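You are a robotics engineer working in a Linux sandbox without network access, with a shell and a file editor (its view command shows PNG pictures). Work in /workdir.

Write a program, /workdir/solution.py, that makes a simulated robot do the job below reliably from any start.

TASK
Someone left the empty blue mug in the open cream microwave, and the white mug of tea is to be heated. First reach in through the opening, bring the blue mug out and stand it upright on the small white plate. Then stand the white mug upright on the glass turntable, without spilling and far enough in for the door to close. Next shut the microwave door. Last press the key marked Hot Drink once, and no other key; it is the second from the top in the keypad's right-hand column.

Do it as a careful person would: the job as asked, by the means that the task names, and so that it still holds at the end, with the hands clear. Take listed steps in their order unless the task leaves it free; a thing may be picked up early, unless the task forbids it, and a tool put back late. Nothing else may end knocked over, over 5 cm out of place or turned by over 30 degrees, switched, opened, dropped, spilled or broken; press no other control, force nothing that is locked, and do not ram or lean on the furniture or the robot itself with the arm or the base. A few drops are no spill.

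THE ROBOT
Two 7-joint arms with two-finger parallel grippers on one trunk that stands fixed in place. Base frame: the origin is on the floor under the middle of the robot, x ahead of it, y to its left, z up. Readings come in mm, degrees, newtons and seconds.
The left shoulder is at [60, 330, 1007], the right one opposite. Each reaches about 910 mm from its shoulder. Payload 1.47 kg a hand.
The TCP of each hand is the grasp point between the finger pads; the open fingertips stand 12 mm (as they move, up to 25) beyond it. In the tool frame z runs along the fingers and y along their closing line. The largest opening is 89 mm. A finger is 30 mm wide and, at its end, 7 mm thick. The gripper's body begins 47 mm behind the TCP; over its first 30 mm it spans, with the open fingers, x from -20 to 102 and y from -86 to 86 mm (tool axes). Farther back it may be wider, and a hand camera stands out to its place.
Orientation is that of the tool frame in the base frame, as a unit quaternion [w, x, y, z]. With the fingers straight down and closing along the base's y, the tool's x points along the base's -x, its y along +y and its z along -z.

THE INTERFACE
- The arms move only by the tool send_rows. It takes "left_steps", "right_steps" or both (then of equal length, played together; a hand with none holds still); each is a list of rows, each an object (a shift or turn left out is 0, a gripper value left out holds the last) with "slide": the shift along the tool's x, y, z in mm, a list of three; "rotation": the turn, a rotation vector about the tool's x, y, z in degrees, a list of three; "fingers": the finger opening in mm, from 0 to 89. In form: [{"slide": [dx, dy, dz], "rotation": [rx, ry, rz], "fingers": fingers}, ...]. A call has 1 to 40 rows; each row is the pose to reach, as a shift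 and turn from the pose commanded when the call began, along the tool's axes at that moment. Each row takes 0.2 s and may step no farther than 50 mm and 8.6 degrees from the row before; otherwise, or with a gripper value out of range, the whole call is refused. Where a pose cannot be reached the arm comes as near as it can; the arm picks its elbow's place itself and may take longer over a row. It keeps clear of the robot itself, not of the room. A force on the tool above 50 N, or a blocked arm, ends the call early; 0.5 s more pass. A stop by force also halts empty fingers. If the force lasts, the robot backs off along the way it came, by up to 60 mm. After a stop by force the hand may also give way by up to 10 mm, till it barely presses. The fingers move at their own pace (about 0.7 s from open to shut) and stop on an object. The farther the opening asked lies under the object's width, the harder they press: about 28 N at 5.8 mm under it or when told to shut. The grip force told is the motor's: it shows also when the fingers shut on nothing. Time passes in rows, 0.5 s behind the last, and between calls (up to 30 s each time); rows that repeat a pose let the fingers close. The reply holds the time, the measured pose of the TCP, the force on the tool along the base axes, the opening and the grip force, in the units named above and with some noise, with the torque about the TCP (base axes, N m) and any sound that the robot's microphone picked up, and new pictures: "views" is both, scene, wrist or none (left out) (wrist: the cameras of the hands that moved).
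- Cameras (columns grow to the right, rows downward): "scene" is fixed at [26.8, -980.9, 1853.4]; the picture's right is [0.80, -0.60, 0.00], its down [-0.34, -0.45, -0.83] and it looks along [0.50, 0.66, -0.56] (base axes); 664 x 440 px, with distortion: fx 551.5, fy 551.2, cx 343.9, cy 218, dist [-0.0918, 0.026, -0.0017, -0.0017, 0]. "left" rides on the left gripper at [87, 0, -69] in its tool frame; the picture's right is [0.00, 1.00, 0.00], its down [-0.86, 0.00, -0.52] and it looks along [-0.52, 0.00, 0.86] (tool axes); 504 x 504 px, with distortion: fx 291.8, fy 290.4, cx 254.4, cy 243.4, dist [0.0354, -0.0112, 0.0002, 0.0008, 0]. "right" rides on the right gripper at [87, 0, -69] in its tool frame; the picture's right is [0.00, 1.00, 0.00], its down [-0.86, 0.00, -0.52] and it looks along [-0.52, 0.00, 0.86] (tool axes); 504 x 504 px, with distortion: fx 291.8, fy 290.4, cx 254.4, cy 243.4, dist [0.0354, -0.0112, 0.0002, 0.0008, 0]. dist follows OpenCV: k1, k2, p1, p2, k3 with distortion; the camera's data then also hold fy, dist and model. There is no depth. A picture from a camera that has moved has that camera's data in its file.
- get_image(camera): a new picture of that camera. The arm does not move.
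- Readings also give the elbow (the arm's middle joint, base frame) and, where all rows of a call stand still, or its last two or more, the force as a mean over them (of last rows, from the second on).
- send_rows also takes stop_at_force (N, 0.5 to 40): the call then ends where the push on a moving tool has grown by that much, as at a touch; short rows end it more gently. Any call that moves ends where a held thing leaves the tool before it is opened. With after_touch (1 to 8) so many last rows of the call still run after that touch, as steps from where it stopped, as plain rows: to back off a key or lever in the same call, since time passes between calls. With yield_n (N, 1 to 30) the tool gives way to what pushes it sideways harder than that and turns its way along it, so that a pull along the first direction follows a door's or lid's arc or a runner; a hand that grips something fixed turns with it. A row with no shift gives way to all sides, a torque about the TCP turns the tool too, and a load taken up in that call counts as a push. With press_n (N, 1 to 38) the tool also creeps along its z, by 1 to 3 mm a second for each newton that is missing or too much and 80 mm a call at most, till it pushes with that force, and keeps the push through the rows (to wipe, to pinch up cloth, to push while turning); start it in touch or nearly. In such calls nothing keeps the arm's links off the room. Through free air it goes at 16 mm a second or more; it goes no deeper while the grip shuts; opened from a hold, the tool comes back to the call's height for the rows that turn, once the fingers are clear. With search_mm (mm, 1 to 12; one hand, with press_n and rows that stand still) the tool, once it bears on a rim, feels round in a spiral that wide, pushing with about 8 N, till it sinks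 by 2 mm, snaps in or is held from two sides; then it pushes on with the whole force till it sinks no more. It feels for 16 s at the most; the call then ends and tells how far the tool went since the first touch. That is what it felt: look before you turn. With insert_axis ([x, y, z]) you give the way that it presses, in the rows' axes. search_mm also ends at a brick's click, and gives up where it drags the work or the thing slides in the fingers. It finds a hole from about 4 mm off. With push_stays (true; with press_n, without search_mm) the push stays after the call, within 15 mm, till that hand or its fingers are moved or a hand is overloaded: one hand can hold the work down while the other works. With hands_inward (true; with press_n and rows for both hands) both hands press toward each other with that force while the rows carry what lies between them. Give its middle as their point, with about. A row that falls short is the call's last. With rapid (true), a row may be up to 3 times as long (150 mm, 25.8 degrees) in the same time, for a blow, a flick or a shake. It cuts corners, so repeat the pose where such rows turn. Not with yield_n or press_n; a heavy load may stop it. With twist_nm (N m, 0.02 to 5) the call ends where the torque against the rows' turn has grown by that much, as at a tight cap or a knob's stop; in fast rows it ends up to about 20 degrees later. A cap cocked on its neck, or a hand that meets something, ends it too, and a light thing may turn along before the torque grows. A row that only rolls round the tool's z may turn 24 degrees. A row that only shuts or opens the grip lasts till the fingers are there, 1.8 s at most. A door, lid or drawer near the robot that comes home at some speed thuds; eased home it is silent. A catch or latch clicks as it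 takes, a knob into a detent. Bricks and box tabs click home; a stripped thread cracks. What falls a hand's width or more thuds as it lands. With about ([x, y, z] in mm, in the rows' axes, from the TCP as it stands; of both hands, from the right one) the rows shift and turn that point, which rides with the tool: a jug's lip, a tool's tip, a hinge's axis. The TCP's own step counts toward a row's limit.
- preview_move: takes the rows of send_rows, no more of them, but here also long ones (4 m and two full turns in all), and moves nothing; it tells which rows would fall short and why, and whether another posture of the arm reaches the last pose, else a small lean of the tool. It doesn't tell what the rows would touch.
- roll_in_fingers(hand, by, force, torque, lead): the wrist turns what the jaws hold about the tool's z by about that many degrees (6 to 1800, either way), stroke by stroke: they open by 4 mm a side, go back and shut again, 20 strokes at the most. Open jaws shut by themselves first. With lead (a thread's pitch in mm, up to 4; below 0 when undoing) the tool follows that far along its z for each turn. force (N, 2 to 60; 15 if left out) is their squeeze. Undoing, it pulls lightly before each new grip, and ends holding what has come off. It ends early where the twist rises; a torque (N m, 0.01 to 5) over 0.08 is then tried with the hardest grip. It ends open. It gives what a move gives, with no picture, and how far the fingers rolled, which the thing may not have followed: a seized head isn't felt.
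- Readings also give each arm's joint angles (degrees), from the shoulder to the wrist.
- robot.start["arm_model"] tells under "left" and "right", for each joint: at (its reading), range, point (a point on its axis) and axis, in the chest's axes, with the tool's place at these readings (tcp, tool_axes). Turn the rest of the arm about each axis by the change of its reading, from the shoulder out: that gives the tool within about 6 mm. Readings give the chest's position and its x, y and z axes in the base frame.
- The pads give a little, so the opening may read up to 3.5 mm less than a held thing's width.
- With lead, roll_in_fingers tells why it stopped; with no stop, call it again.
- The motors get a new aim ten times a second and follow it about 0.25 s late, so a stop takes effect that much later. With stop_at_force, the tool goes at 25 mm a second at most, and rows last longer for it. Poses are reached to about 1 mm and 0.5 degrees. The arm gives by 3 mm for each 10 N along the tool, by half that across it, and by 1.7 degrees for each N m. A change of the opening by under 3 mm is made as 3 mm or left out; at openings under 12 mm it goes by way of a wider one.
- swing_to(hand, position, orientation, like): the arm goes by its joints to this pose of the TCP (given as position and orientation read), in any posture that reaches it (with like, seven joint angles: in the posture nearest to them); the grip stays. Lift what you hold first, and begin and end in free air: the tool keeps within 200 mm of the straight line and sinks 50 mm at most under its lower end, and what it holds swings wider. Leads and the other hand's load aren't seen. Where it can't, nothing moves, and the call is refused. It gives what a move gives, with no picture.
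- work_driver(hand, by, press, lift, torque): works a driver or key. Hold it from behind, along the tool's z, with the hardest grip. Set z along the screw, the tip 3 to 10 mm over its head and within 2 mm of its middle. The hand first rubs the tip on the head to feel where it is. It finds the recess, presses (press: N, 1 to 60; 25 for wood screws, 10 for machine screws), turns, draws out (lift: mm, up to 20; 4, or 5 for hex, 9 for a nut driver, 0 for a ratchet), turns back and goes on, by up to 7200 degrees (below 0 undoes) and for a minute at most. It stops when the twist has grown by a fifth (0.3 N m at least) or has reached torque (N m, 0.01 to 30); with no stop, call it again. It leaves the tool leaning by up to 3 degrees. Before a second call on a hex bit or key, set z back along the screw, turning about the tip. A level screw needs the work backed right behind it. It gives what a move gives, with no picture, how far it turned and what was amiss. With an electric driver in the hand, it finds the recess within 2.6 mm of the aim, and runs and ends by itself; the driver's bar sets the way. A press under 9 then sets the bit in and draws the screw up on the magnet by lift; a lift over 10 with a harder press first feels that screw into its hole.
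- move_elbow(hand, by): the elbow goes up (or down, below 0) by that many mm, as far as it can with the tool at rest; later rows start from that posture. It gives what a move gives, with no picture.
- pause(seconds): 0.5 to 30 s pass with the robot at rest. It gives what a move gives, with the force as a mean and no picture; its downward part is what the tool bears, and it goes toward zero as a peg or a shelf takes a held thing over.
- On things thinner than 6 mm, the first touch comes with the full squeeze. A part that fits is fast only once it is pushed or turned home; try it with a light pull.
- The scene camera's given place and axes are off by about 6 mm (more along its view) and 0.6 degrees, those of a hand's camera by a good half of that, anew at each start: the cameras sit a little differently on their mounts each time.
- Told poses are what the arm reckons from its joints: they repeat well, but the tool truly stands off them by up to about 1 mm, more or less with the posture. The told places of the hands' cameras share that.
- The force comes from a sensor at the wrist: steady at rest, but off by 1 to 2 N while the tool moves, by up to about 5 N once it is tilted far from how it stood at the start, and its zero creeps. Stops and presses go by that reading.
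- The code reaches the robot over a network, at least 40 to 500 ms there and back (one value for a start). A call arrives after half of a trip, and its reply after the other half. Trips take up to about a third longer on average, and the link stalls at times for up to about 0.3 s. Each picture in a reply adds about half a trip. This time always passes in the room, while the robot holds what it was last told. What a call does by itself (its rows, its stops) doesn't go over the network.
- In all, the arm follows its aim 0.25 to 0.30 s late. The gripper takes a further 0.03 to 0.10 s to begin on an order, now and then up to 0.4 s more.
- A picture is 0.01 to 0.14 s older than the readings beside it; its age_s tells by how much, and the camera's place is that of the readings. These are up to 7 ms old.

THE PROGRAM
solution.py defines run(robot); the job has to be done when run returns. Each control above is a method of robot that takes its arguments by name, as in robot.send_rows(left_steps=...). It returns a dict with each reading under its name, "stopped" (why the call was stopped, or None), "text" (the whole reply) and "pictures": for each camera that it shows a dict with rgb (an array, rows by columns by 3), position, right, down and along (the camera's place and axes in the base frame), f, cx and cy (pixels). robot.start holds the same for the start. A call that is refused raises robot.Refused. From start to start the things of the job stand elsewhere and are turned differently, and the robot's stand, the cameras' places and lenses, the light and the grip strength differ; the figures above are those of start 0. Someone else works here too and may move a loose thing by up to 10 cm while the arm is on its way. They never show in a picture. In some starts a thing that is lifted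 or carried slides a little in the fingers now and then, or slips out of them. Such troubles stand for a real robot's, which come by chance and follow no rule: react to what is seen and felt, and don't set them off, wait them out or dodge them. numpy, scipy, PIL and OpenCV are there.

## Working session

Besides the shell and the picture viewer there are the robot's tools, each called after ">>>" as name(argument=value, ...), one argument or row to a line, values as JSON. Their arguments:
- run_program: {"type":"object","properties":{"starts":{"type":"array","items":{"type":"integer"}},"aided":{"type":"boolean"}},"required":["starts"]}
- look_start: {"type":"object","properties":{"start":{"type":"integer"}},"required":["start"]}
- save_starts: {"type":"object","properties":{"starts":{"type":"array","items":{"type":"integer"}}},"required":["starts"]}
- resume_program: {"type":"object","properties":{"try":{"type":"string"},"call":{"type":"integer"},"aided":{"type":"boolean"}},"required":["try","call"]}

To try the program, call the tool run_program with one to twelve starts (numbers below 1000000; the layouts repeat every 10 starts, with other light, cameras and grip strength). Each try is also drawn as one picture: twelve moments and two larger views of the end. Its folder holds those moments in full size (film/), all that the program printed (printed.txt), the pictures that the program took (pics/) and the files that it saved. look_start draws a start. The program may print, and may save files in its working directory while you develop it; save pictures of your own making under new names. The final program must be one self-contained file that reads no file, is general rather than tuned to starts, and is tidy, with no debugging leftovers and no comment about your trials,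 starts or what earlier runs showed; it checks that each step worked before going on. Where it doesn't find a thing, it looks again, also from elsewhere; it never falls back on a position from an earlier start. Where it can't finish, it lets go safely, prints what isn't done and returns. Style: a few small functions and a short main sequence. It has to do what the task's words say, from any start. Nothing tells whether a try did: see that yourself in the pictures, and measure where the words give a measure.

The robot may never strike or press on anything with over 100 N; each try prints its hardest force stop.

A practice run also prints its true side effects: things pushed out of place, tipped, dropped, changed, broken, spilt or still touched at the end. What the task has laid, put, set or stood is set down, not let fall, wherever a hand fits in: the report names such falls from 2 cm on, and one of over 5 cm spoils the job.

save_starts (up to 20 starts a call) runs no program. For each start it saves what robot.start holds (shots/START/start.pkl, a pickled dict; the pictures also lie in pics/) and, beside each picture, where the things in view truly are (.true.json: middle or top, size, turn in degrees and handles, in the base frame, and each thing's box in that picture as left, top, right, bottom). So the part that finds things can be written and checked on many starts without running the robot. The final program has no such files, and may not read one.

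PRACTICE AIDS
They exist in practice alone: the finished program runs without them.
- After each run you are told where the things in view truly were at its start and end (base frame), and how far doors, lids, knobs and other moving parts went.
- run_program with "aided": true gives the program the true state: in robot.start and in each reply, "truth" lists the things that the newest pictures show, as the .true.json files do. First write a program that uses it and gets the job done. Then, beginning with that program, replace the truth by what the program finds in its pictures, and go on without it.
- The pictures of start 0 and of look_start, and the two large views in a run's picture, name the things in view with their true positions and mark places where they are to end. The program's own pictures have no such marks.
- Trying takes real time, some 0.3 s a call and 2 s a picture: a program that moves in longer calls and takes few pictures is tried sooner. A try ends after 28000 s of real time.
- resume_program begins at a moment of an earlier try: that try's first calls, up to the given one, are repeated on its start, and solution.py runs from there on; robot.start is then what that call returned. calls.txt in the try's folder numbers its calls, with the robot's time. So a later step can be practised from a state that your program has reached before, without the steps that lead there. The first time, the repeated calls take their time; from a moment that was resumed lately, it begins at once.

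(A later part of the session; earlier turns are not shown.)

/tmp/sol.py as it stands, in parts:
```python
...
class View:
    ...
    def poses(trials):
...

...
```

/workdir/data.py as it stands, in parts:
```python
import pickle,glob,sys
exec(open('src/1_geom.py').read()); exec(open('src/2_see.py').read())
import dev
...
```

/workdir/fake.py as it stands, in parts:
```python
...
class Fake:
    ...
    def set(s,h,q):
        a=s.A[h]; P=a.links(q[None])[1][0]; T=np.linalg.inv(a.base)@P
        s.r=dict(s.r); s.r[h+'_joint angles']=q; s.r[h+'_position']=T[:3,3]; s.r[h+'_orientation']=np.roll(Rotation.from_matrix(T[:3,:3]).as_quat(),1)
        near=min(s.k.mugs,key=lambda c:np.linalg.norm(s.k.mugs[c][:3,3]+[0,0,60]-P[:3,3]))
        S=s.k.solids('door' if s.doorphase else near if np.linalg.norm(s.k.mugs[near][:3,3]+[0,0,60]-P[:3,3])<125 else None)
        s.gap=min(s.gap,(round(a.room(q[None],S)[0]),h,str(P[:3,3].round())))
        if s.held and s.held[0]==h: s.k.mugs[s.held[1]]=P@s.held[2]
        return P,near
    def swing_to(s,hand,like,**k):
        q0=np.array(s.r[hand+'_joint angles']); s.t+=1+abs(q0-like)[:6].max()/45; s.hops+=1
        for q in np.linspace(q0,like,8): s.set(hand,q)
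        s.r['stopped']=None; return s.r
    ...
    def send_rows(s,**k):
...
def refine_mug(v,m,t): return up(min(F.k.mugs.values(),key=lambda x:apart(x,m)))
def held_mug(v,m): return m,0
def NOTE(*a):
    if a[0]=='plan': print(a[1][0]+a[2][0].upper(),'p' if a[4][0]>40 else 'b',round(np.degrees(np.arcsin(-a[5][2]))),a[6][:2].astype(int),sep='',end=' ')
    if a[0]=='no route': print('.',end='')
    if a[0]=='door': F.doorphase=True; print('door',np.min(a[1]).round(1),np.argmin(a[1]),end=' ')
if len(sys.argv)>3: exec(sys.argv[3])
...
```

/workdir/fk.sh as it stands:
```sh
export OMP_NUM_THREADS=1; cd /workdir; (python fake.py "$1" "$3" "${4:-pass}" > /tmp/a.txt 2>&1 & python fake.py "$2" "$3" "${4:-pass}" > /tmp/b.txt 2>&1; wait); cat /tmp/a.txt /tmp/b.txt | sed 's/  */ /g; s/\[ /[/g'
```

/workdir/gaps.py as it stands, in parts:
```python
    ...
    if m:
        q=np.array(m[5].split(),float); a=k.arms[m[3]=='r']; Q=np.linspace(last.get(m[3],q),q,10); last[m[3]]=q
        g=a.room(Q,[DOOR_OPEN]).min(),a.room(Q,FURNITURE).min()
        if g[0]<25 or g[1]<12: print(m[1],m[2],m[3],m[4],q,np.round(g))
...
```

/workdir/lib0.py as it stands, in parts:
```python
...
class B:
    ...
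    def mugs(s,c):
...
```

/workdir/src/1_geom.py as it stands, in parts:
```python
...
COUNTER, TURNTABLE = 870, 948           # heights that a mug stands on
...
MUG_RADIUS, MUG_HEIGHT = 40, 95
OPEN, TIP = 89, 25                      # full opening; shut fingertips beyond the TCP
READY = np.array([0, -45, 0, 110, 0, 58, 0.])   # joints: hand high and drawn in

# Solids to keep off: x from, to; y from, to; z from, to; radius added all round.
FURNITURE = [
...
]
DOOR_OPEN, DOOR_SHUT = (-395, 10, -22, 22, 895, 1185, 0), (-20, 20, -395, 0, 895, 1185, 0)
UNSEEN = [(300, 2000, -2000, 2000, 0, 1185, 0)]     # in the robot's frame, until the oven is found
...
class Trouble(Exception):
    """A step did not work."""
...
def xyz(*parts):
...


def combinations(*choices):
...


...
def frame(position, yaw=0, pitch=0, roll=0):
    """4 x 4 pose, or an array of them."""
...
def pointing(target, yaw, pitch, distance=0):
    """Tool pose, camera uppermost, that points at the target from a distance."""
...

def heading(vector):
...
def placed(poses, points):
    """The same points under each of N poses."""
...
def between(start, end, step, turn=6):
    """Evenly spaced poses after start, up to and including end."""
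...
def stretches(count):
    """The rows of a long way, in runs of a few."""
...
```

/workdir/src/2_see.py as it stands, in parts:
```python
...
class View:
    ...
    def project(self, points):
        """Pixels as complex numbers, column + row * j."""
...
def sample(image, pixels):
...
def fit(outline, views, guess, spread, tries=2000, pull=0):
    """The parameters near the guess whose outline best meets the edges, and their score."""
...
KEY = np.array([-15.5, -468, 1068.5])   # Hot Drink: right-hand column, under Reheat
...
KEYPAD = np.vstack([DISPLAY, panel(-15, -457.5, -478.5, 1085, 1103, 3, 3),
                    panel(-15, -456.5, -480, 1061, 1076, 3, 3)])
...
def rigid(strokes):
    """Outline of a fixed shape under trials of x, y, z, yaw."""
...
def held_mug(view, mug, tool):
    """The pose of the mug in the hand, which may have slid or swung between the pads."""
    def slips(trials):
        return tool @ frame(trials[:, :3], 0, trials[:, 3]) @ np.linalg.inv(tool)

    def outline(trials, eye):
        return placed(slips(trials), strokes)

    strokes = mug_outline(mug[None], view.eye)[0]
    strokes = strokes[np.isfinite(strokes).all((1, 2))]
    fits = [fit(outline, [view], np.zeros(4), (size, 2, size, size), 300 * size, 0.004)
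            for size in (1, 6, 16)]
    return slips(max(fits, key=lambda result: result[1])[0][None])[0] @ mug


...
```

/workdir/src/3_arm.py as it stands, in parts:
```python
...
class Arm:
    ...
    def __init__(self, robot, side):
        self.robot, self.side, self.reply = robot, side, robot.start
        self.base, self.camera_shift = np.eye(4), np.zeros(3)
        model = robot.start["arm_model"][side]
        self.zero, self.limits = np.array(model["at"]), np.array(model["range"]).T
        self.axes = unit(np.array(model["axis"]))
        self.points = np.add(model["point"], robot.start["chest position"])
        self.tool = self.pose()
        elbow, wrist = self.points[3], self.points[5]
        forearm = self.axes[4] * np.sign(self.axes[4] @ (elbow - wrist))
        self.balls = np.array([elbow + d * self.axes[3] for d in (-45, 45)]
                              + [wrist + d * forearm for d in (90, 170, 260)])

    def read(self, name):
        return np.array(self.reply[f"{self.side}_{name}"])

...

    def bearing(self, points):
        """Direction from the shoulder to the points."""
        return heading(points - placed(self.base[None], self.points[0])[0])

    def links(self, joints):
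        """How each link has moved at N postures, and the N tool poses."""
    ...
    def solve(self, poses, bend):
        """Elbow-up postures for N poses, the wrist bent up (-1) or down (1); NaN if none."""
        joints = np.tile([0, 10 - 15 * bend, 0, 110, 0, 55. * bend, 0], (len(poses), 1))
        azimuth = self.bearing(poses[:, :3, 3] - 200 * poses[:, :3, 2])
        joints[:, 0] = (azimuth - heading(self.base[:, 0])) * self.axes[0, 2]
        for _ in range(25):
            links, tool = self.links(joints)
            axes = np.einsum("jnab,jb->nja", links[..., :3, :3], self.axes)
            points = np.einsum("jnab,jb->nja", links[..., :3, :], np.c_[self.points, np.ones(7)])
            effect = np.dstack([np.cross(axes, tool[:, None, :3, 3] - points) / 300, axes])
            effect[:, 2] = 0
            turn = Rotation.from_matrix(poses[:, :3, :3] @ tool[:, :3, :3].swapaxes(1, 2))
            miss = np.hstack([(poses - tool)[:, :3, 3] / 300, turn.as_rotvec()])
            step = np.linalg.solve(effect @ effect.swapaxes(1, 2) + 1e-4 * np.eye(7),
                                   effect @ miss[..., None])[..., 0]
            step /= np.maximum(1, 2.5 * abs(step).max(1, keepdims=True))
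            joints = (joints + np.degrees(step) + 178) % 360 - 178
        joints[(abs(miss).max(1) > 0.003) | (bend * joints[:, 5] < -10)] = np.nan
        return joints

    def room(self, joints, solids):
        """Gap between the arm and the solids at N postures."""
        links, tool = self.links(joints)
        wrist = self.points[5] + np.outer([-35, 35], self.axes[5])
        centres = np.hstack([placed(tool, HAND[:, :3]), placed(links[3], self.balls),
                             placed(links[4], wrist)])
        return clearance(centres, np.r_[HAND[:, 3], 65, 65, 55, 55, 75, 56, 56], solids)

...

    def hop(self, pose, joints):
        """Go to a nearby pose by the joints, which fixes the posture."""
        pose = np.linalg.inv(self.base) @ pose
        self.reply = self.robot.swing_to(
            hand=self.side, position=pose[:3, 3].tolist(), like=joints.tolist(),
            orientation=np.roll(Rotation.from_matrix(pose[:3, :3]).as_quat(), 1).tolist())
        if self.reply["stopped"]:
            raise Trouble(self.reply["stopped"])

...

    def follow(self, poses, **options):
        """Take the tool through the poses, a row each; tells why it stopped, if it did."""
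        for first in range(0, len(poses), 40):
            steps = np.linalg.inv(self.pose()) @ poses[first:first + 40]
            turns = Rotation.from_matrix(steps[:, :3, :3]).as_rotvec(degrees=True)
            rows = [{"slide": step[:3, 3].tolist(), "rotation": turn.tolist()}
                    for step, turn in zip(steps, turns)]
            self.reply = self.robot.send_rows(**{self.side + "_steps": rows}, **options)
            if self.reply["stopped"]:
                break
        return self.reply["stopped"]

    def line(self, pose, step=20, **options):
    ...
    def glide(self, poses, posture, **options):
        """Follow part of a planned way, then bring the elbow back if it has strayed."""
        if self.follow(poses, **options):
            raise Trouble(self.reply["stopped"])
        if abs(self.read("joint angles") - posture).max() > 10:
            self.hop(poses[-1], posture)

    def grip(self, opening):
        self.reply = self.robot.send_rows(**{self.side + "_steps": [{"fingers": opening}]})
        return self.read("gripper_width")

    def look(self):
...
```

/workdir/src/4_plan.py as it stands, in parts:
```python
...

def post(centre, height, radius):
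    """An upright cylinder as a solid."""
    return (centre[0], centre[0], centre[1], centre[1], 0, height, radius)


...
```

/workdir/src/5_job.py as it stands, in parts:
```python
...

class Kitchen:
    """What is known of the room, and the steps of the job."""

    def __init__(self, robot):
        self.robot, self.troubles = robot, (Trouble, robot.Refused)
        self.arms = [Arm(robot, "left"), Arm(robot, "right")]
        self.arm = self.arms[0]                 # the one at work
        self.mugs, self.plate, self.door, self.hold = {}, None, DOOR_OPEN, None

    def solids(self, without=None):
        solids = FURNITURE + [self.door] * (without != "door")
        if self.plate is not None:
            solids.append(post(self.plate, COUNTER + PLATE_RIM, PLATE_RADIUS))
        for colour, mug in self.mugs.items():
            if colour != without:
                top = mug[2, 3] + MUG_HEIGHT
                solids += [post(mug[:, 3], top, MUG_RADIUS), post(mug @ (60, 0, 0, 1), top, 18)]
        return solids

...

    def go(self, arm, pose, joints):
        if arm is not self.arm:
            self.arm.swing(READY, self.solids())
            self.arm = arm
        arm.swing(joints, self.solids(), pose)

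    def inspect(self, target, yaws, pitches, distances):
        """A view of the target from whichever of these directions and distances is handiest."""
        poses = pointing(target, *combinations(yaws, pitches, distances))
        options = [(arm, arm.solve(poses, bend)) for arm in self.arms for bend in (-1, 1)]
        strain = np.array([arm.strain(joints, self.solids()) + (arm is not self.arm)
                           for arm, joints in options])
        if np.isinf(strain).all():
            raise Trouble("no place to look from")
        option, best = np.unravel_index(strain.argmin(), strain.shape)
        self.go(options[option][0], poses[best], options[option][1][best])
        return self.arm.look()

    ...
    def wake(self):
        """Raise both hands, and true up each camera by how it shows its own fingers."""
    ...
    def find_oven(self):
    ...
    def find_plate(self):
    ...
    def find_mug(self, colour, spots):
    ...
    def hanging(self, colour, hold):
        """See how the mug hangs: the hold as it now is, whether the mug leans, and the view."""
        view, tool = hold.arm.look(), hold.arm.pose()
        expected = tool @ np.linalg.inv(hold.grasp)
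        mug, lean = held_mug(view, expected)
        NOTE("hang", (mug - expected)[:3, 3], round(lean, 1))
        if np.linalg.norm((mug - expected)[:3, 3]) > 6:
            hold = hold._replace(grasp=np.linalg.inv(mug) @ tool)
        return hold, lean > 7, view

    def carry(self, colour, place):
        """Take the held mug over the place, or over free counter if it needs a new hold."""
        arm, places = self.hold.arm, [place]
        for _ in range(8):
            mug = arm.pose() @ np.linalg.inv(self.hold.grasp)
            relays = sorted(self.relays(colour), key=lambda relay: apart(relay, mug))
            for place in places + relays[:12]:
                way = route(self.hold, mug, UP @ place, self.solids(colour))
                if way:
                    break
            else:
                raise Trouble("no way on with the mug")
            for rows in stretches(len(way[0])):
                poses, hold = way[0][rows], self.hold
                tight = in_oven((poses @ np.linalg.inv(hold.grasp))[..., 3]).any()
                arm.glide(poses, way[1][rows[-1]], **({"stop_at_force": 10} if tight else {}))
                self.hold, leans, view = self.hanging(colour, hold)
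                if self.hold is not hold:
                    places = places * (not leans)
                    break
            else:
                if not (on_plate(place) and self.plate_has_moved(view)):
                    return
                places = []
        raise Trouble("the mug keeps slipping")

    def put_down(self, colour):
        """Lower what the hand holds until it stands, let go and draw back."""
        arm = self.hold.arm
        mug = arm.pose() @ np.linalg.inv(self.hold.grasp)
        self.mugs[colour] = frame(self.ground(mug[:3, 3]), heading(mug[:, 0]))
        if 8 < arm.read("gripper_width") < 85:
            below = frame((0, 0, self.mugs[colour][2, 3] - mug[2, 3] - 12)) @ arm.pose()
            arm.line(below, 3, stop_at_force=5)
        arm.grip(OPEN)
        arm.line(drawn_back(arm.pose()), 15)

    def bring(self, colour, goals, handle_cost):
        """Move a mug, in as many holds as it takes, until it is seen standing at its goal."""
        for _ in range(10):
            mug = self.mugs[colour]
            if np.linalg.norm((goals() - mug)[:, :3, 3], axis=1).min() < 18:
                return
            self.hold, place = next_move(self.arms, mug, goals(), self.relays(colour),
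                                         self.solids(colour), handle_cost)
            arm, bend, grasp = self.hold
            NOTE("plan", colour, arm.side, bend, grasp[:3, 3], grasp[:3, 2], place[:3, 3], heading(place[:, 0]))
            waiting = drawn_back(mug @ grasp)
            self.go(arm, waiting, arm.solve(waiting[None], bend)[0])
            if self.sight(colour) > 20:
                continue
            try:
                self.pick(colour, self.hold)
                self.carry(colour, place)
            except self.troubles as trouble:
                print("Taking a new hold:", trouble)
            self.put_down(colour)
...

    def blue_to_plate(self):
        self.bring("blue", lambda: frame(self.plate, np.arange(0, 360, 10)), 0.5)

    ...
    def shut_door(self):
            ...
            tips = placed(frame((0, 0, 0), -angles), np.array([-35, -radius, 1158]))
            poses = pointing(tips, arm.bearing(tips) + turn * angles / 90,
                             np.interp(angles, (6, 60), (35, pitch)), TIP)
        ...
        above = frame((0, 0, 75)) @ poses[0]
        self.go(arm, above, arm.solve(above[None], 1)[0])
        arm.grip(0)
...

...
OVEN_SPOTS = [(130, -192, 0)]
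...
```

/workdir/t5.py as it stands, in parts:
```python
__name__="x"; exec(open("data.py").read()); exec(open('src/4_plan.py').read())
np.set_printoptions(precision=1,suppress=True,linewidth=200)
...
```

View /workdir/viz/a.png

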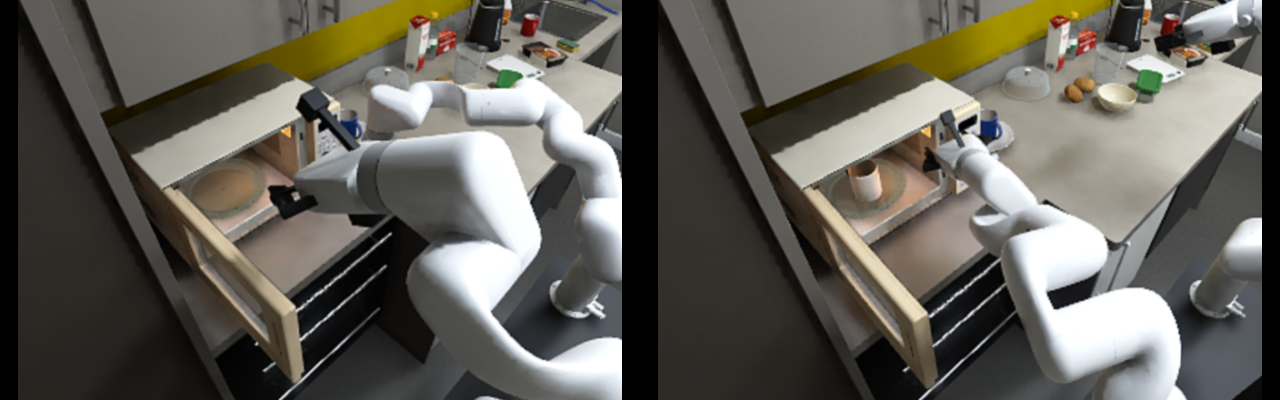

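```bash
cd /workdir; python - <<'E'
s=open('src/1_geom.py').read()
s=s.replace("DOOR_OPEN, DOOR_SHUT = (-395, 10, -22, 22, 895, 1185, 0), (-20, 20, -395, 0, 895, 1185, 0)","DOOR_OPEN = [(-395, 10, -22, 22, 895, 1185, 0), (-390, -372, -45, 0, 955, 1120, 0)]     # with hooks\nDOOR_SHUT = [(-20, 20, -395, 0, 895, 1185, 0)]")
open('src/1_geom.py','w').write(s)
s=open('src/2_see.py').read()
s=s.replace("for size in (1, 6, 16)","for size in (5, 18)").replace("300 * size, 0.004","150 * size, 0.004")
open('src/2_see.py','w').write(s)
s=open('src/3_arm.py').read()
s=s.replace('''        self.balls = np.array([elbow + d * self.axes[3] for d in (-45, 45)]
                              + [wrist + d * forearm for d in (90, 170, 260)])
''','''        self.balls = np.array([elbow, elbow] + [wrist + d * forearm for d in (90, 170, 260, 250)])
        self.balls += np.outer((-40, 65, 0, 0, 0, 62), self.axes[3])    # cover elbow and forearm
''').replace("65, 65, 55, 55, 75, 56, 56]","65, 60, 55, 55, 65, 58, 56, 56]")
a=s.index("    def swing"); b=s.index("    def follow")
s=s[:a]+'''    def free_way(self, goal, solids):
        """A short way to a posture that keeps off the solids, by way of two other postures."""
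        now = self.read("joint angles")
        ends, shape = np.array([now, goal]), (240, 2, 7)
        scatter = np.array([25, 20, 0, 30, 30, 30, 0.])
        detours = (READY - ends) * (np.arange(7) > 0) + self.random.normal(0, scatter, shape)
        vias = ends + detours * self.random.uniform(-0.4, 1, (240, 2, 1)).clip(0)
        for _ in range(6):
            vias = vias.clip(*np.transpose(ROOMY))
            ways = np.hstack([[[now]] * 240, vias, [[goal]] * 240])
            gaps = self.room(np.linspace(ways[:, :-1], ways[:, 1:], 16, axis=2).reshape(-1, 7),
                             solids).reshape(240, 3, 16)
            turns = abs(np.diff(ways, axis=1))[..., :6].max(2)
            length = turns * (1 + ((50 - gaps).clip(0) ** 2).mean(2) / 100) + 15 * (turns > 1)
            order = np.argsort(length.sum(1) - 25 * gaps.min((1, 2)).clip(max=25))
            gaps = gaps[order[0]].ravel()
            if gaps.min() > min(25, gaps[0] - 3, gaps[-1] - 3):
                break
            vias = np.tile(vias[order[:12]], (20, 1, 1))
            vias[12:] += self.random.normal(0, scatter / 2, shape)[12:]
        if gaps.min() < min(3, gaps[0] - 3):
            raise Trouble(f"no free way for the {self.side} arm")
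        return ways[order[0]]

    def swing(self, goal, solids, pose=None):
        """Take the empty hand to a posture, or to the pose that it stands for."""
        for _ in range(4):
            way, hops = self.free_way(goal, solids), []
            for a, b in zip(way, way[1:]):
                hops += list(np.linspace(a, b, int(abs(b - a)[:6].max() / 50 + 1.99))[1:])
            try:
                for joints in hops[:-1]:
                    self.hop(joints)
                return self.hop(goal, pose)
            except self.robot.Refused:
                continue
        raise Trouble(f"the {self.side} arm is in its own way")

'''+s[b:]
s=s.replace('''    def hop(self, pose, joints):
        """Go to a nearby pose by the joints, which fixes the posture."""
        pose = np.linalg.inv(self.base) @ pose
''','''    def hop(self, joints, pose=None):
        """Go by the joints to a nearby posture, or to the pose that it stands for."""
        pose = np.linalg.inv(self.base) @ (self.links(joints[None])[1][0] if pose is None else pose)
''').replace("self.hop(poses[-1], posture)","self.hop(posture, poses[-1])")
s=s.replace("        model = robot.start","        self.random = np.random.default_rng(0)\n        model = robot.start")
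s=s.replace("vias = vias.clip(*np.transpose(ROOMY))","vias = vias.clip(np.minimum(ends, ROOMY[0]), np.maximum(ends, ROOMY[1]))")
open('src/3_arm.py','w').write(s)
s=open('src/1_geom.py').read()
s=s.replace("# joints: hand high and drawn in\n","# joints: hand high and drawn in\nROOMY = [(-80, -55, 0, 40, -150, -80, -170), (80, 70, 0, 145, 150, 100, 170)]   # joints: from, to\n")
open('src/1_geom.py','w').write(s)
s=open('src/5_job.py').read()
s=s.replace("[self.door] * (without","self.door * (without")
s=s.replace('''            self.arm.swing(READY, self.solids())
            self.arm = arm
        arm.swing(joints, self.solids(), pose)
''','''            self.go(self.arm, READY)
            self.arm = arm
        other = self.arms[arm is self.arms[0]]
        parked = np.linspace(other.shoulder(), other.pose()[:3, 3], 4)
        arm.swing(joints, self.solids() + [post(point, 1700, 100) for point in parked], pose)
''').replace("def go(self, arm, pose, joints):","def go(self, arm, joints, pose=None):\n        \"\"\"Swing an arm to a posture, with the other one parked out of its way.\"\"\"")
s=s.replace("self.go(options[option][0], poses[best], options[option][1][best])","self.go(options[option][0], options[option][1][best], poses[best])")
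s=s.replace("self.go(arm, waiting, arm.solve(waiting[None], bend)[0])","self.go(arm, arm.solve(waiting[None], bend)[0], waiting)")
s=s.replace("self.go(arm, above, arm.solve(above[None], 1)[0])","self.go(arm, arm.solve(above[None], 1)[0], above)")
s=s.replace("[post(point, 1700, 100) for point in parked]","[post(point, 1700, 100, 1300) for point in parked]")
s=s.replace('''        mug, lean = held_mug(view, expected)
''','''        mug = held_mug(view, expected, tool)
        lean = np.degrees(np.arccos(min(1, mug[2, 2])))
        mug = frame(mug[:3, 3] - (0, 0, MUG_RADIUS * np.radians(lean)), heading(mug[:, 0]))
''')
s=s.replace('''            below = frame((0, 0, self.mugs[colour][2, 3] - mug[2, 3] - 12)) @ arm.pose()''','''            below = frame((0, 0, COUNTER - mug[2, 3] - 50)) @ arm.pose()''')
s=s.replace("relays[:12]","relays[:60]")
open('src/5_job.py','w').write(s)
s=open('src/4_plan.py').read()
s=s.replace('''def post(centre, height, radius):''','''def post(centre, top, radius, bottom=0):''').replace("centre[1], 0, height, radius)","centre[1], bottom, top, radius)")
open('src/4_plan.py','w').write(s)
s=open('src/3_arm.py').read()
s=s.replace('''    def bearing(self, points):
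        """Direction from the shoulder to the points."""
        return heading(points - placed(self.base[None], self.points[0])[0])
''','''    def shoulder(self):
        return self.base[:3] @ np.r_[self.points[0], 1]
''').replace("self.bearing(poses[:, :3, 3] - 200 * poses[:, :3, 2])","heading(poses[:, :3, 3] - 200 * poses[:, :3, 2] - self.shoulder())")
open('src/3_arm.py','w').write(s)
s=open('src/5_job.py').read()
s=s.replace("arm.bearing(tips)","heading(tips - arm.shoulder())")
open('src/5_job.py','w').write(s)
s=open('fake.py').read()
s=s.replace("        s.gap=min(","        if not(s.doorphase and P[1,3]<-400 and P[0,3]>-60): s.gap=min(")
open('fake.py','w').write(s)
E
sed -i 's/\[DOOR_OPEN\]/DOOR_OPEN/' gaps.py; bash fk.sh 01234 56789 "[0]"
```

```text
0 bLp10[-115 -490] Traceback (most recent call last):
 File "/workdir/fake.py", line 64, in <module>
 F=Fake(n,seed); t=time.time(); print(n,F.what,end=' '); run(F); print('gap',*F.gap,'t',round(F.t),'hops',F.hops,'cpu',round(time.time()-t),flush=True)
 ~~~^^^
 File "<string>", line 290, in run
 File "<string>", line 227, in blue_to_plate
 File "<string>", line 217, in bring
 File "<string>", line 180, in carry
 File "<string>", line 156, in hanging
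TypeError: held_mug() takes 2 positional arguments but 3 were given
5 bLp5[-115 -490] Traceback (most recent call last):
 File "/workdir/fake.py", line 64, in <module>
 F=Fake(n,seed); t=time.time(); print(n,F.what,end=' '); run(F); print('gap',*F.gap,'t',round(F.t),'hops',F.hops,'cpu',round(time.time()-t),flush=True)
 ~~~^^^
 File "<string>", line 290, in run
 File "<string>", line 227, in blue_to_plate
 File "<string>", line 217, in bring
 File "<string>", line 180, in carry
 File "<string>", line 156, in hanging
TypeError: held_mug() takes 2 positional arguments but 3 were given
```

```bash
cd /workdir; sed -i 's/def held_mug(v,m): return m,0/def held_mug(v,m,t): return m/' fake.py; bash fk.sh 01234 56789 "[0]"
```

```text
0 bLp10[-115 -490] bRb55[71 -773] wRb90[-165 -638] wLb10[130 -192] door -2.9 12 gap 12 left [78. -192. 1014.] t 229 hops 45 cpu 36
1 bLp10[-115 -570] bRb72[87 -715] wRb90[-115 -570] wLb10[130 -192] door -2.9 12 gap 12 left [74. -192. 1014.] t 234 hops 45 cpu 37
2 .bLp10[-115 -410] .bRb55[126 -755] wRb90[-127 -639] wLb10[130 -192] door -2.9 12 gap 12 left [74. -192. 1014.] t 233 hops 42 cpu 36
3 bLp10[-115 -490] bRb55[54 -726] wRb90[-115 -650] wLb10[130 -192] door -2.9 12 gap 12 left [74. -192. 1014.] t 236 hops 45 cpu 33
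4 bLp10[-115 -410] bRb72[80 -703] wRb90[-118 -627] wLb10[130 -192] door -2.9 12 gap 12 left [74. -192. 1014.] t 236 hops 43 cpu 30
5 bLp5[-115 -490] bRp35[185 -697] ......wRb72[-115 -570] ....wLb4[130 -192] door -3.0 12 gap 1 left [86. -196. 1002.] t 243 hops 49 cpu 51
6 bRp5[-115 -250] bRp20[267 -704] wRb55[-115 -570] wLb10[130 -192] door -2.9 12 gap 12 left [61. -193. 1014.] t 231 hops 45 cpu 41
7 bLp10[-115 -250] bRp20[155 -690] ....wLp5[130 -192] door -3.0 12 gap 14 left [59. -204. 1022.] t 215 hops 46 cpu 31
8 .bLp15[134 -784] ..wLb90[-115 -650] wLb10[130 -192] door -3.2 13 gap 4 left [68. -760. 940.] t 217 hops 44 cpu 32
9 bLp10[-115 -410] bRp35[260 -763] wLb90[-115 -570] wLb10[130 -192] door -2.9 12 gap 12 left [74. -192. 1014.] t 237 hops 45 cpu 35
```

```bash
cd /workdir; python - <<'E'
s=open('src/3_arm.py').read()
s=s.replace('''    def read(self, name):''','''    def order(self, control, **arguments):
        """Call one of the robot's controls; tells why it stopped, if it did."""
        self.reply = control(**arguments)
        self.clicks += "click" in self.reply["text"]
        return self.reply["stopped"]

    def read(self, name):''')
s=s.replace("self.robot, self.side, self.reply = robot, side, robot.start","self.robot, self.side, self.reply, self.clicks = robot, side, robot.start, 0")
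s=s.replace('''        self.reply = self.robot.swing_to(
            hand=self.side, position=pose[:3, 3].tolist(), like=joints.tolist(),
            orientation=np.roll(Rotation.from_matrix(pose[:3, :3]).as_quat(), 1).tolist())
        if self.reply["stopped"]:
''','''        turn = np.roll(Rotation.from_matrix(pose[:3, :3]).as_quat(), 1)
        if self.order(self.robot.swing_to, hand=self.side, position=pose[:3, 3].tolist(),
                      orientation=turn.tolist(), like=joints.tolist()):
''')
s=s.replace('''            self.reply = self.robot.send_rows(**{self.side + "_steps": rows}, **options)
            if self.reply["stopped"]:
''','''            if self.order(self.robot.send_rows, **{self.side + "_steps": rows}, **options):
''')
s=s.replace('''self.reply = self.robot.send_rows(**{self.side + "_steps": [{"fingers": opening}]})''','''self.order(self.robot.send_rows, **{self.side + "_steps": [{"fingers": opening}]})''')
open('src/3_arm.py','w').write(s)

s=open('src/2_see.py').read()
s+='''

def display_lit(view):
    spots = xyz(KEY[0], *combinations(range(-462, -416), range(1123, 1146)))
    red, green, _ = sample(view.rgb, view.project(spots[None]))[0].T
    return np.mean(green > 1.3 * red + 25) > 0.03
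'''
open('src/2_see.py','w').write(s)

s=open('src/4_plan.py').read()
s+='''

def door_sweep(arm, solids):
    """Tool poses and postures that lead the fingertips round behind the door's top edge."""
    angles, options = np.linspace(103, 6, 40), []
    for radius, pitch, turn in zip(*combinations((320, 280, 240), (50, 62, 74), (-25, 0))):
        tips = placed(frame((0, 0, 0), -angles), np.array([-35, -radius, 1158]))
        poses = pointing(tips, heading(tips - arm.shoulder()) + turn * angles / 90,
                         np.interp(angles, (6, 60), (35, pitch)), TIP)
        postures = arm.solve(poses, 1)
        options.append((arm.strain(postures, solids).max() - radius / 100, poses, postures))
    strain, poses, postures = min(options, key=lambda option: option[0])
    if np.isinf(strain):
        raise Trouble("the door is out of reach")
    return poses, postures
'''
open('src/4_plan.py','w').write(s)

s=open('src/5_job.py').read()
a=s.index("    def blue_to_plate")
s=s[:a]+'''    def survey(self):
        self.wake()
        self.find_oven()
        self.find_mug("blue", OVEN_SPOTS)
        self.find_mug("white", COUNTER_SPOTS)
        self.find_plate()

    def blue_to_plate(self):
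        self.bring("blue", lambda: frame(self.plate, np.arange(0, 360, 10)), handle_cost=0.5)

    def white_to_turntable(self):
        aside, yaw = combinations((0, -25), range(0, 360, 10))
        self.bring("white", lambda: frame(xyz(125, aside - 192, TURNTABLE), yaw), handle_cost=8)

    def shut_door(self):
        """Sweep the door round with shut fingers, then ease it home until the latch clicks."""
        arm = self.arms[0]
        poses, postures = door_sweep(arm, self.solids("door"))
        above = frame((0, 0, 70)) @ poses[0]
        self.go(arm, arm.solve(above[None], 1)[0], above)
        NOTE("door")
        arm.grip(0)
        if arm.line(poses[0], stop_at_force=8):
            raise Trouble("the fingers did not get behind the door")
        arm.clicks = 0
        for rows in stretches(len(poses)):
            arm.glide(poses[rows], postures[rows[-1]], stop_at_force=15)
        self.door = DOOR_SHUT
        for force in (16, 30):
            arm.line(frame((66, 0, 0)) @ poses[-1], 2, stop_at_force=force)
            home = (arm.pose() @ NAIL)[0] > KEY[0] - 6
            arm.line(frame((-25, 0, 0)) @ poses[-1])
            if home and arm.clicks:
                arm.grip(OPEN)
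                return
        raise Trouble("the door did not latch")

    def press_key(self):
        """Touch Hot Drink with the edge of the shut fingertips; again only if it did not answer."""
        for distance in (90, 120, 70):
            view, arm = self.inspect(KEY, (-8, 0, 8), (18, 25), (distance,)), self.arm
            shift, score = fit(rigid(KEYPAD), [view], np.zeros(4), (3, 10, 10, 0))
            if score < 0.35:
                continue
            arm.grip(0)
            away, arm.clicks = arm.pose(), 0
            touch = frame(KEY + shift[:3] - away[:3] @ NAIL) @ away
            before, beyond = frame((-14, 0, 0)) @ touch, frame((10, 0, 0)) @ touch
            arm.line(before)
            arm.follow(np.vstack([between(arm.pose(), beyond, 1), [before]]),
                       stop_at_force=5, after_touch=1)
            arm.line(away)
            NOTE("lit", display_lit(view), display_lit(arm.look()))
            if arm.clicks or display_lit(arm.look()):
                return
        raise Trouble("the key did not answer")


def run(robot):
    kitchen = Kitchen(robot)
    steps = [("find the microwave, the mugs and the plate", kitchen.survey),
             ("stand the blue mug on the plate", kitchen.blue_to_plate),
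             ("stand the white mug on the turntable", kitchen.white_to_turntable),
             ("shut the door", kitchen.shut_door),
             ("press Hot Drink", kitchen.press_key),
             ("draw the hand back", lambda: kitchen.go(kitchen.arm, READY))]
    for done, (_, step) in enumerate(steps):
        try:
            step()
        except kitchen.troubles as trouble:
            print(f"Stopped: {trouble}. Not done:", "; ".join(name for name, _ in steps[done:]))
            return
'''
s=s.replace('''class Kitchen:''','''OVEN_SPOTS = [(130, -192, 0)]                   # where to look for things, the likeliest first
COUNTER_SPOTS = [(-130, -610, 0), (160, -730, 0), (-200, -780, 0), (-110, -400, 0), (-110, -200, 0)]


class Kitchen:''')
open('src/5_job.py','w').write(s)
s=open('src/1_geom.py').read()
s=s.replace("READY = np","NAIL = (13, 0, TIP, 1)                  # their upper edge, in the tool frame\nREADY = np",1)
open('src/1_geom.py','w').write(s)
s=open('fake.py').read()
s=s.replace("; print('door',np.min(a[1]).round(1),np.argmin(a[1]),end=' ')","").replace("def held_mug","def display_lit(v): return True\ndef held_mug")
open('fake.py','w').write(s)
E
bash fk.sh 5 7 "[0]"; ./build.sh
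```

```text
5 bLp5[-115 -490] bRp35[185 -697] wRb72[-115 -570] wLb10[125 -192] gap 1 left [96. -195. 1004.] t 243 hops 50 cpu 34
7 bLp10[-115 -250] bRp20[155 -690] wRb72[-115 -570] wLb10[125 -192] gap 0 left [96. -195. 1004.] t 247 hops 53 cpu 34
937 solution.py
```

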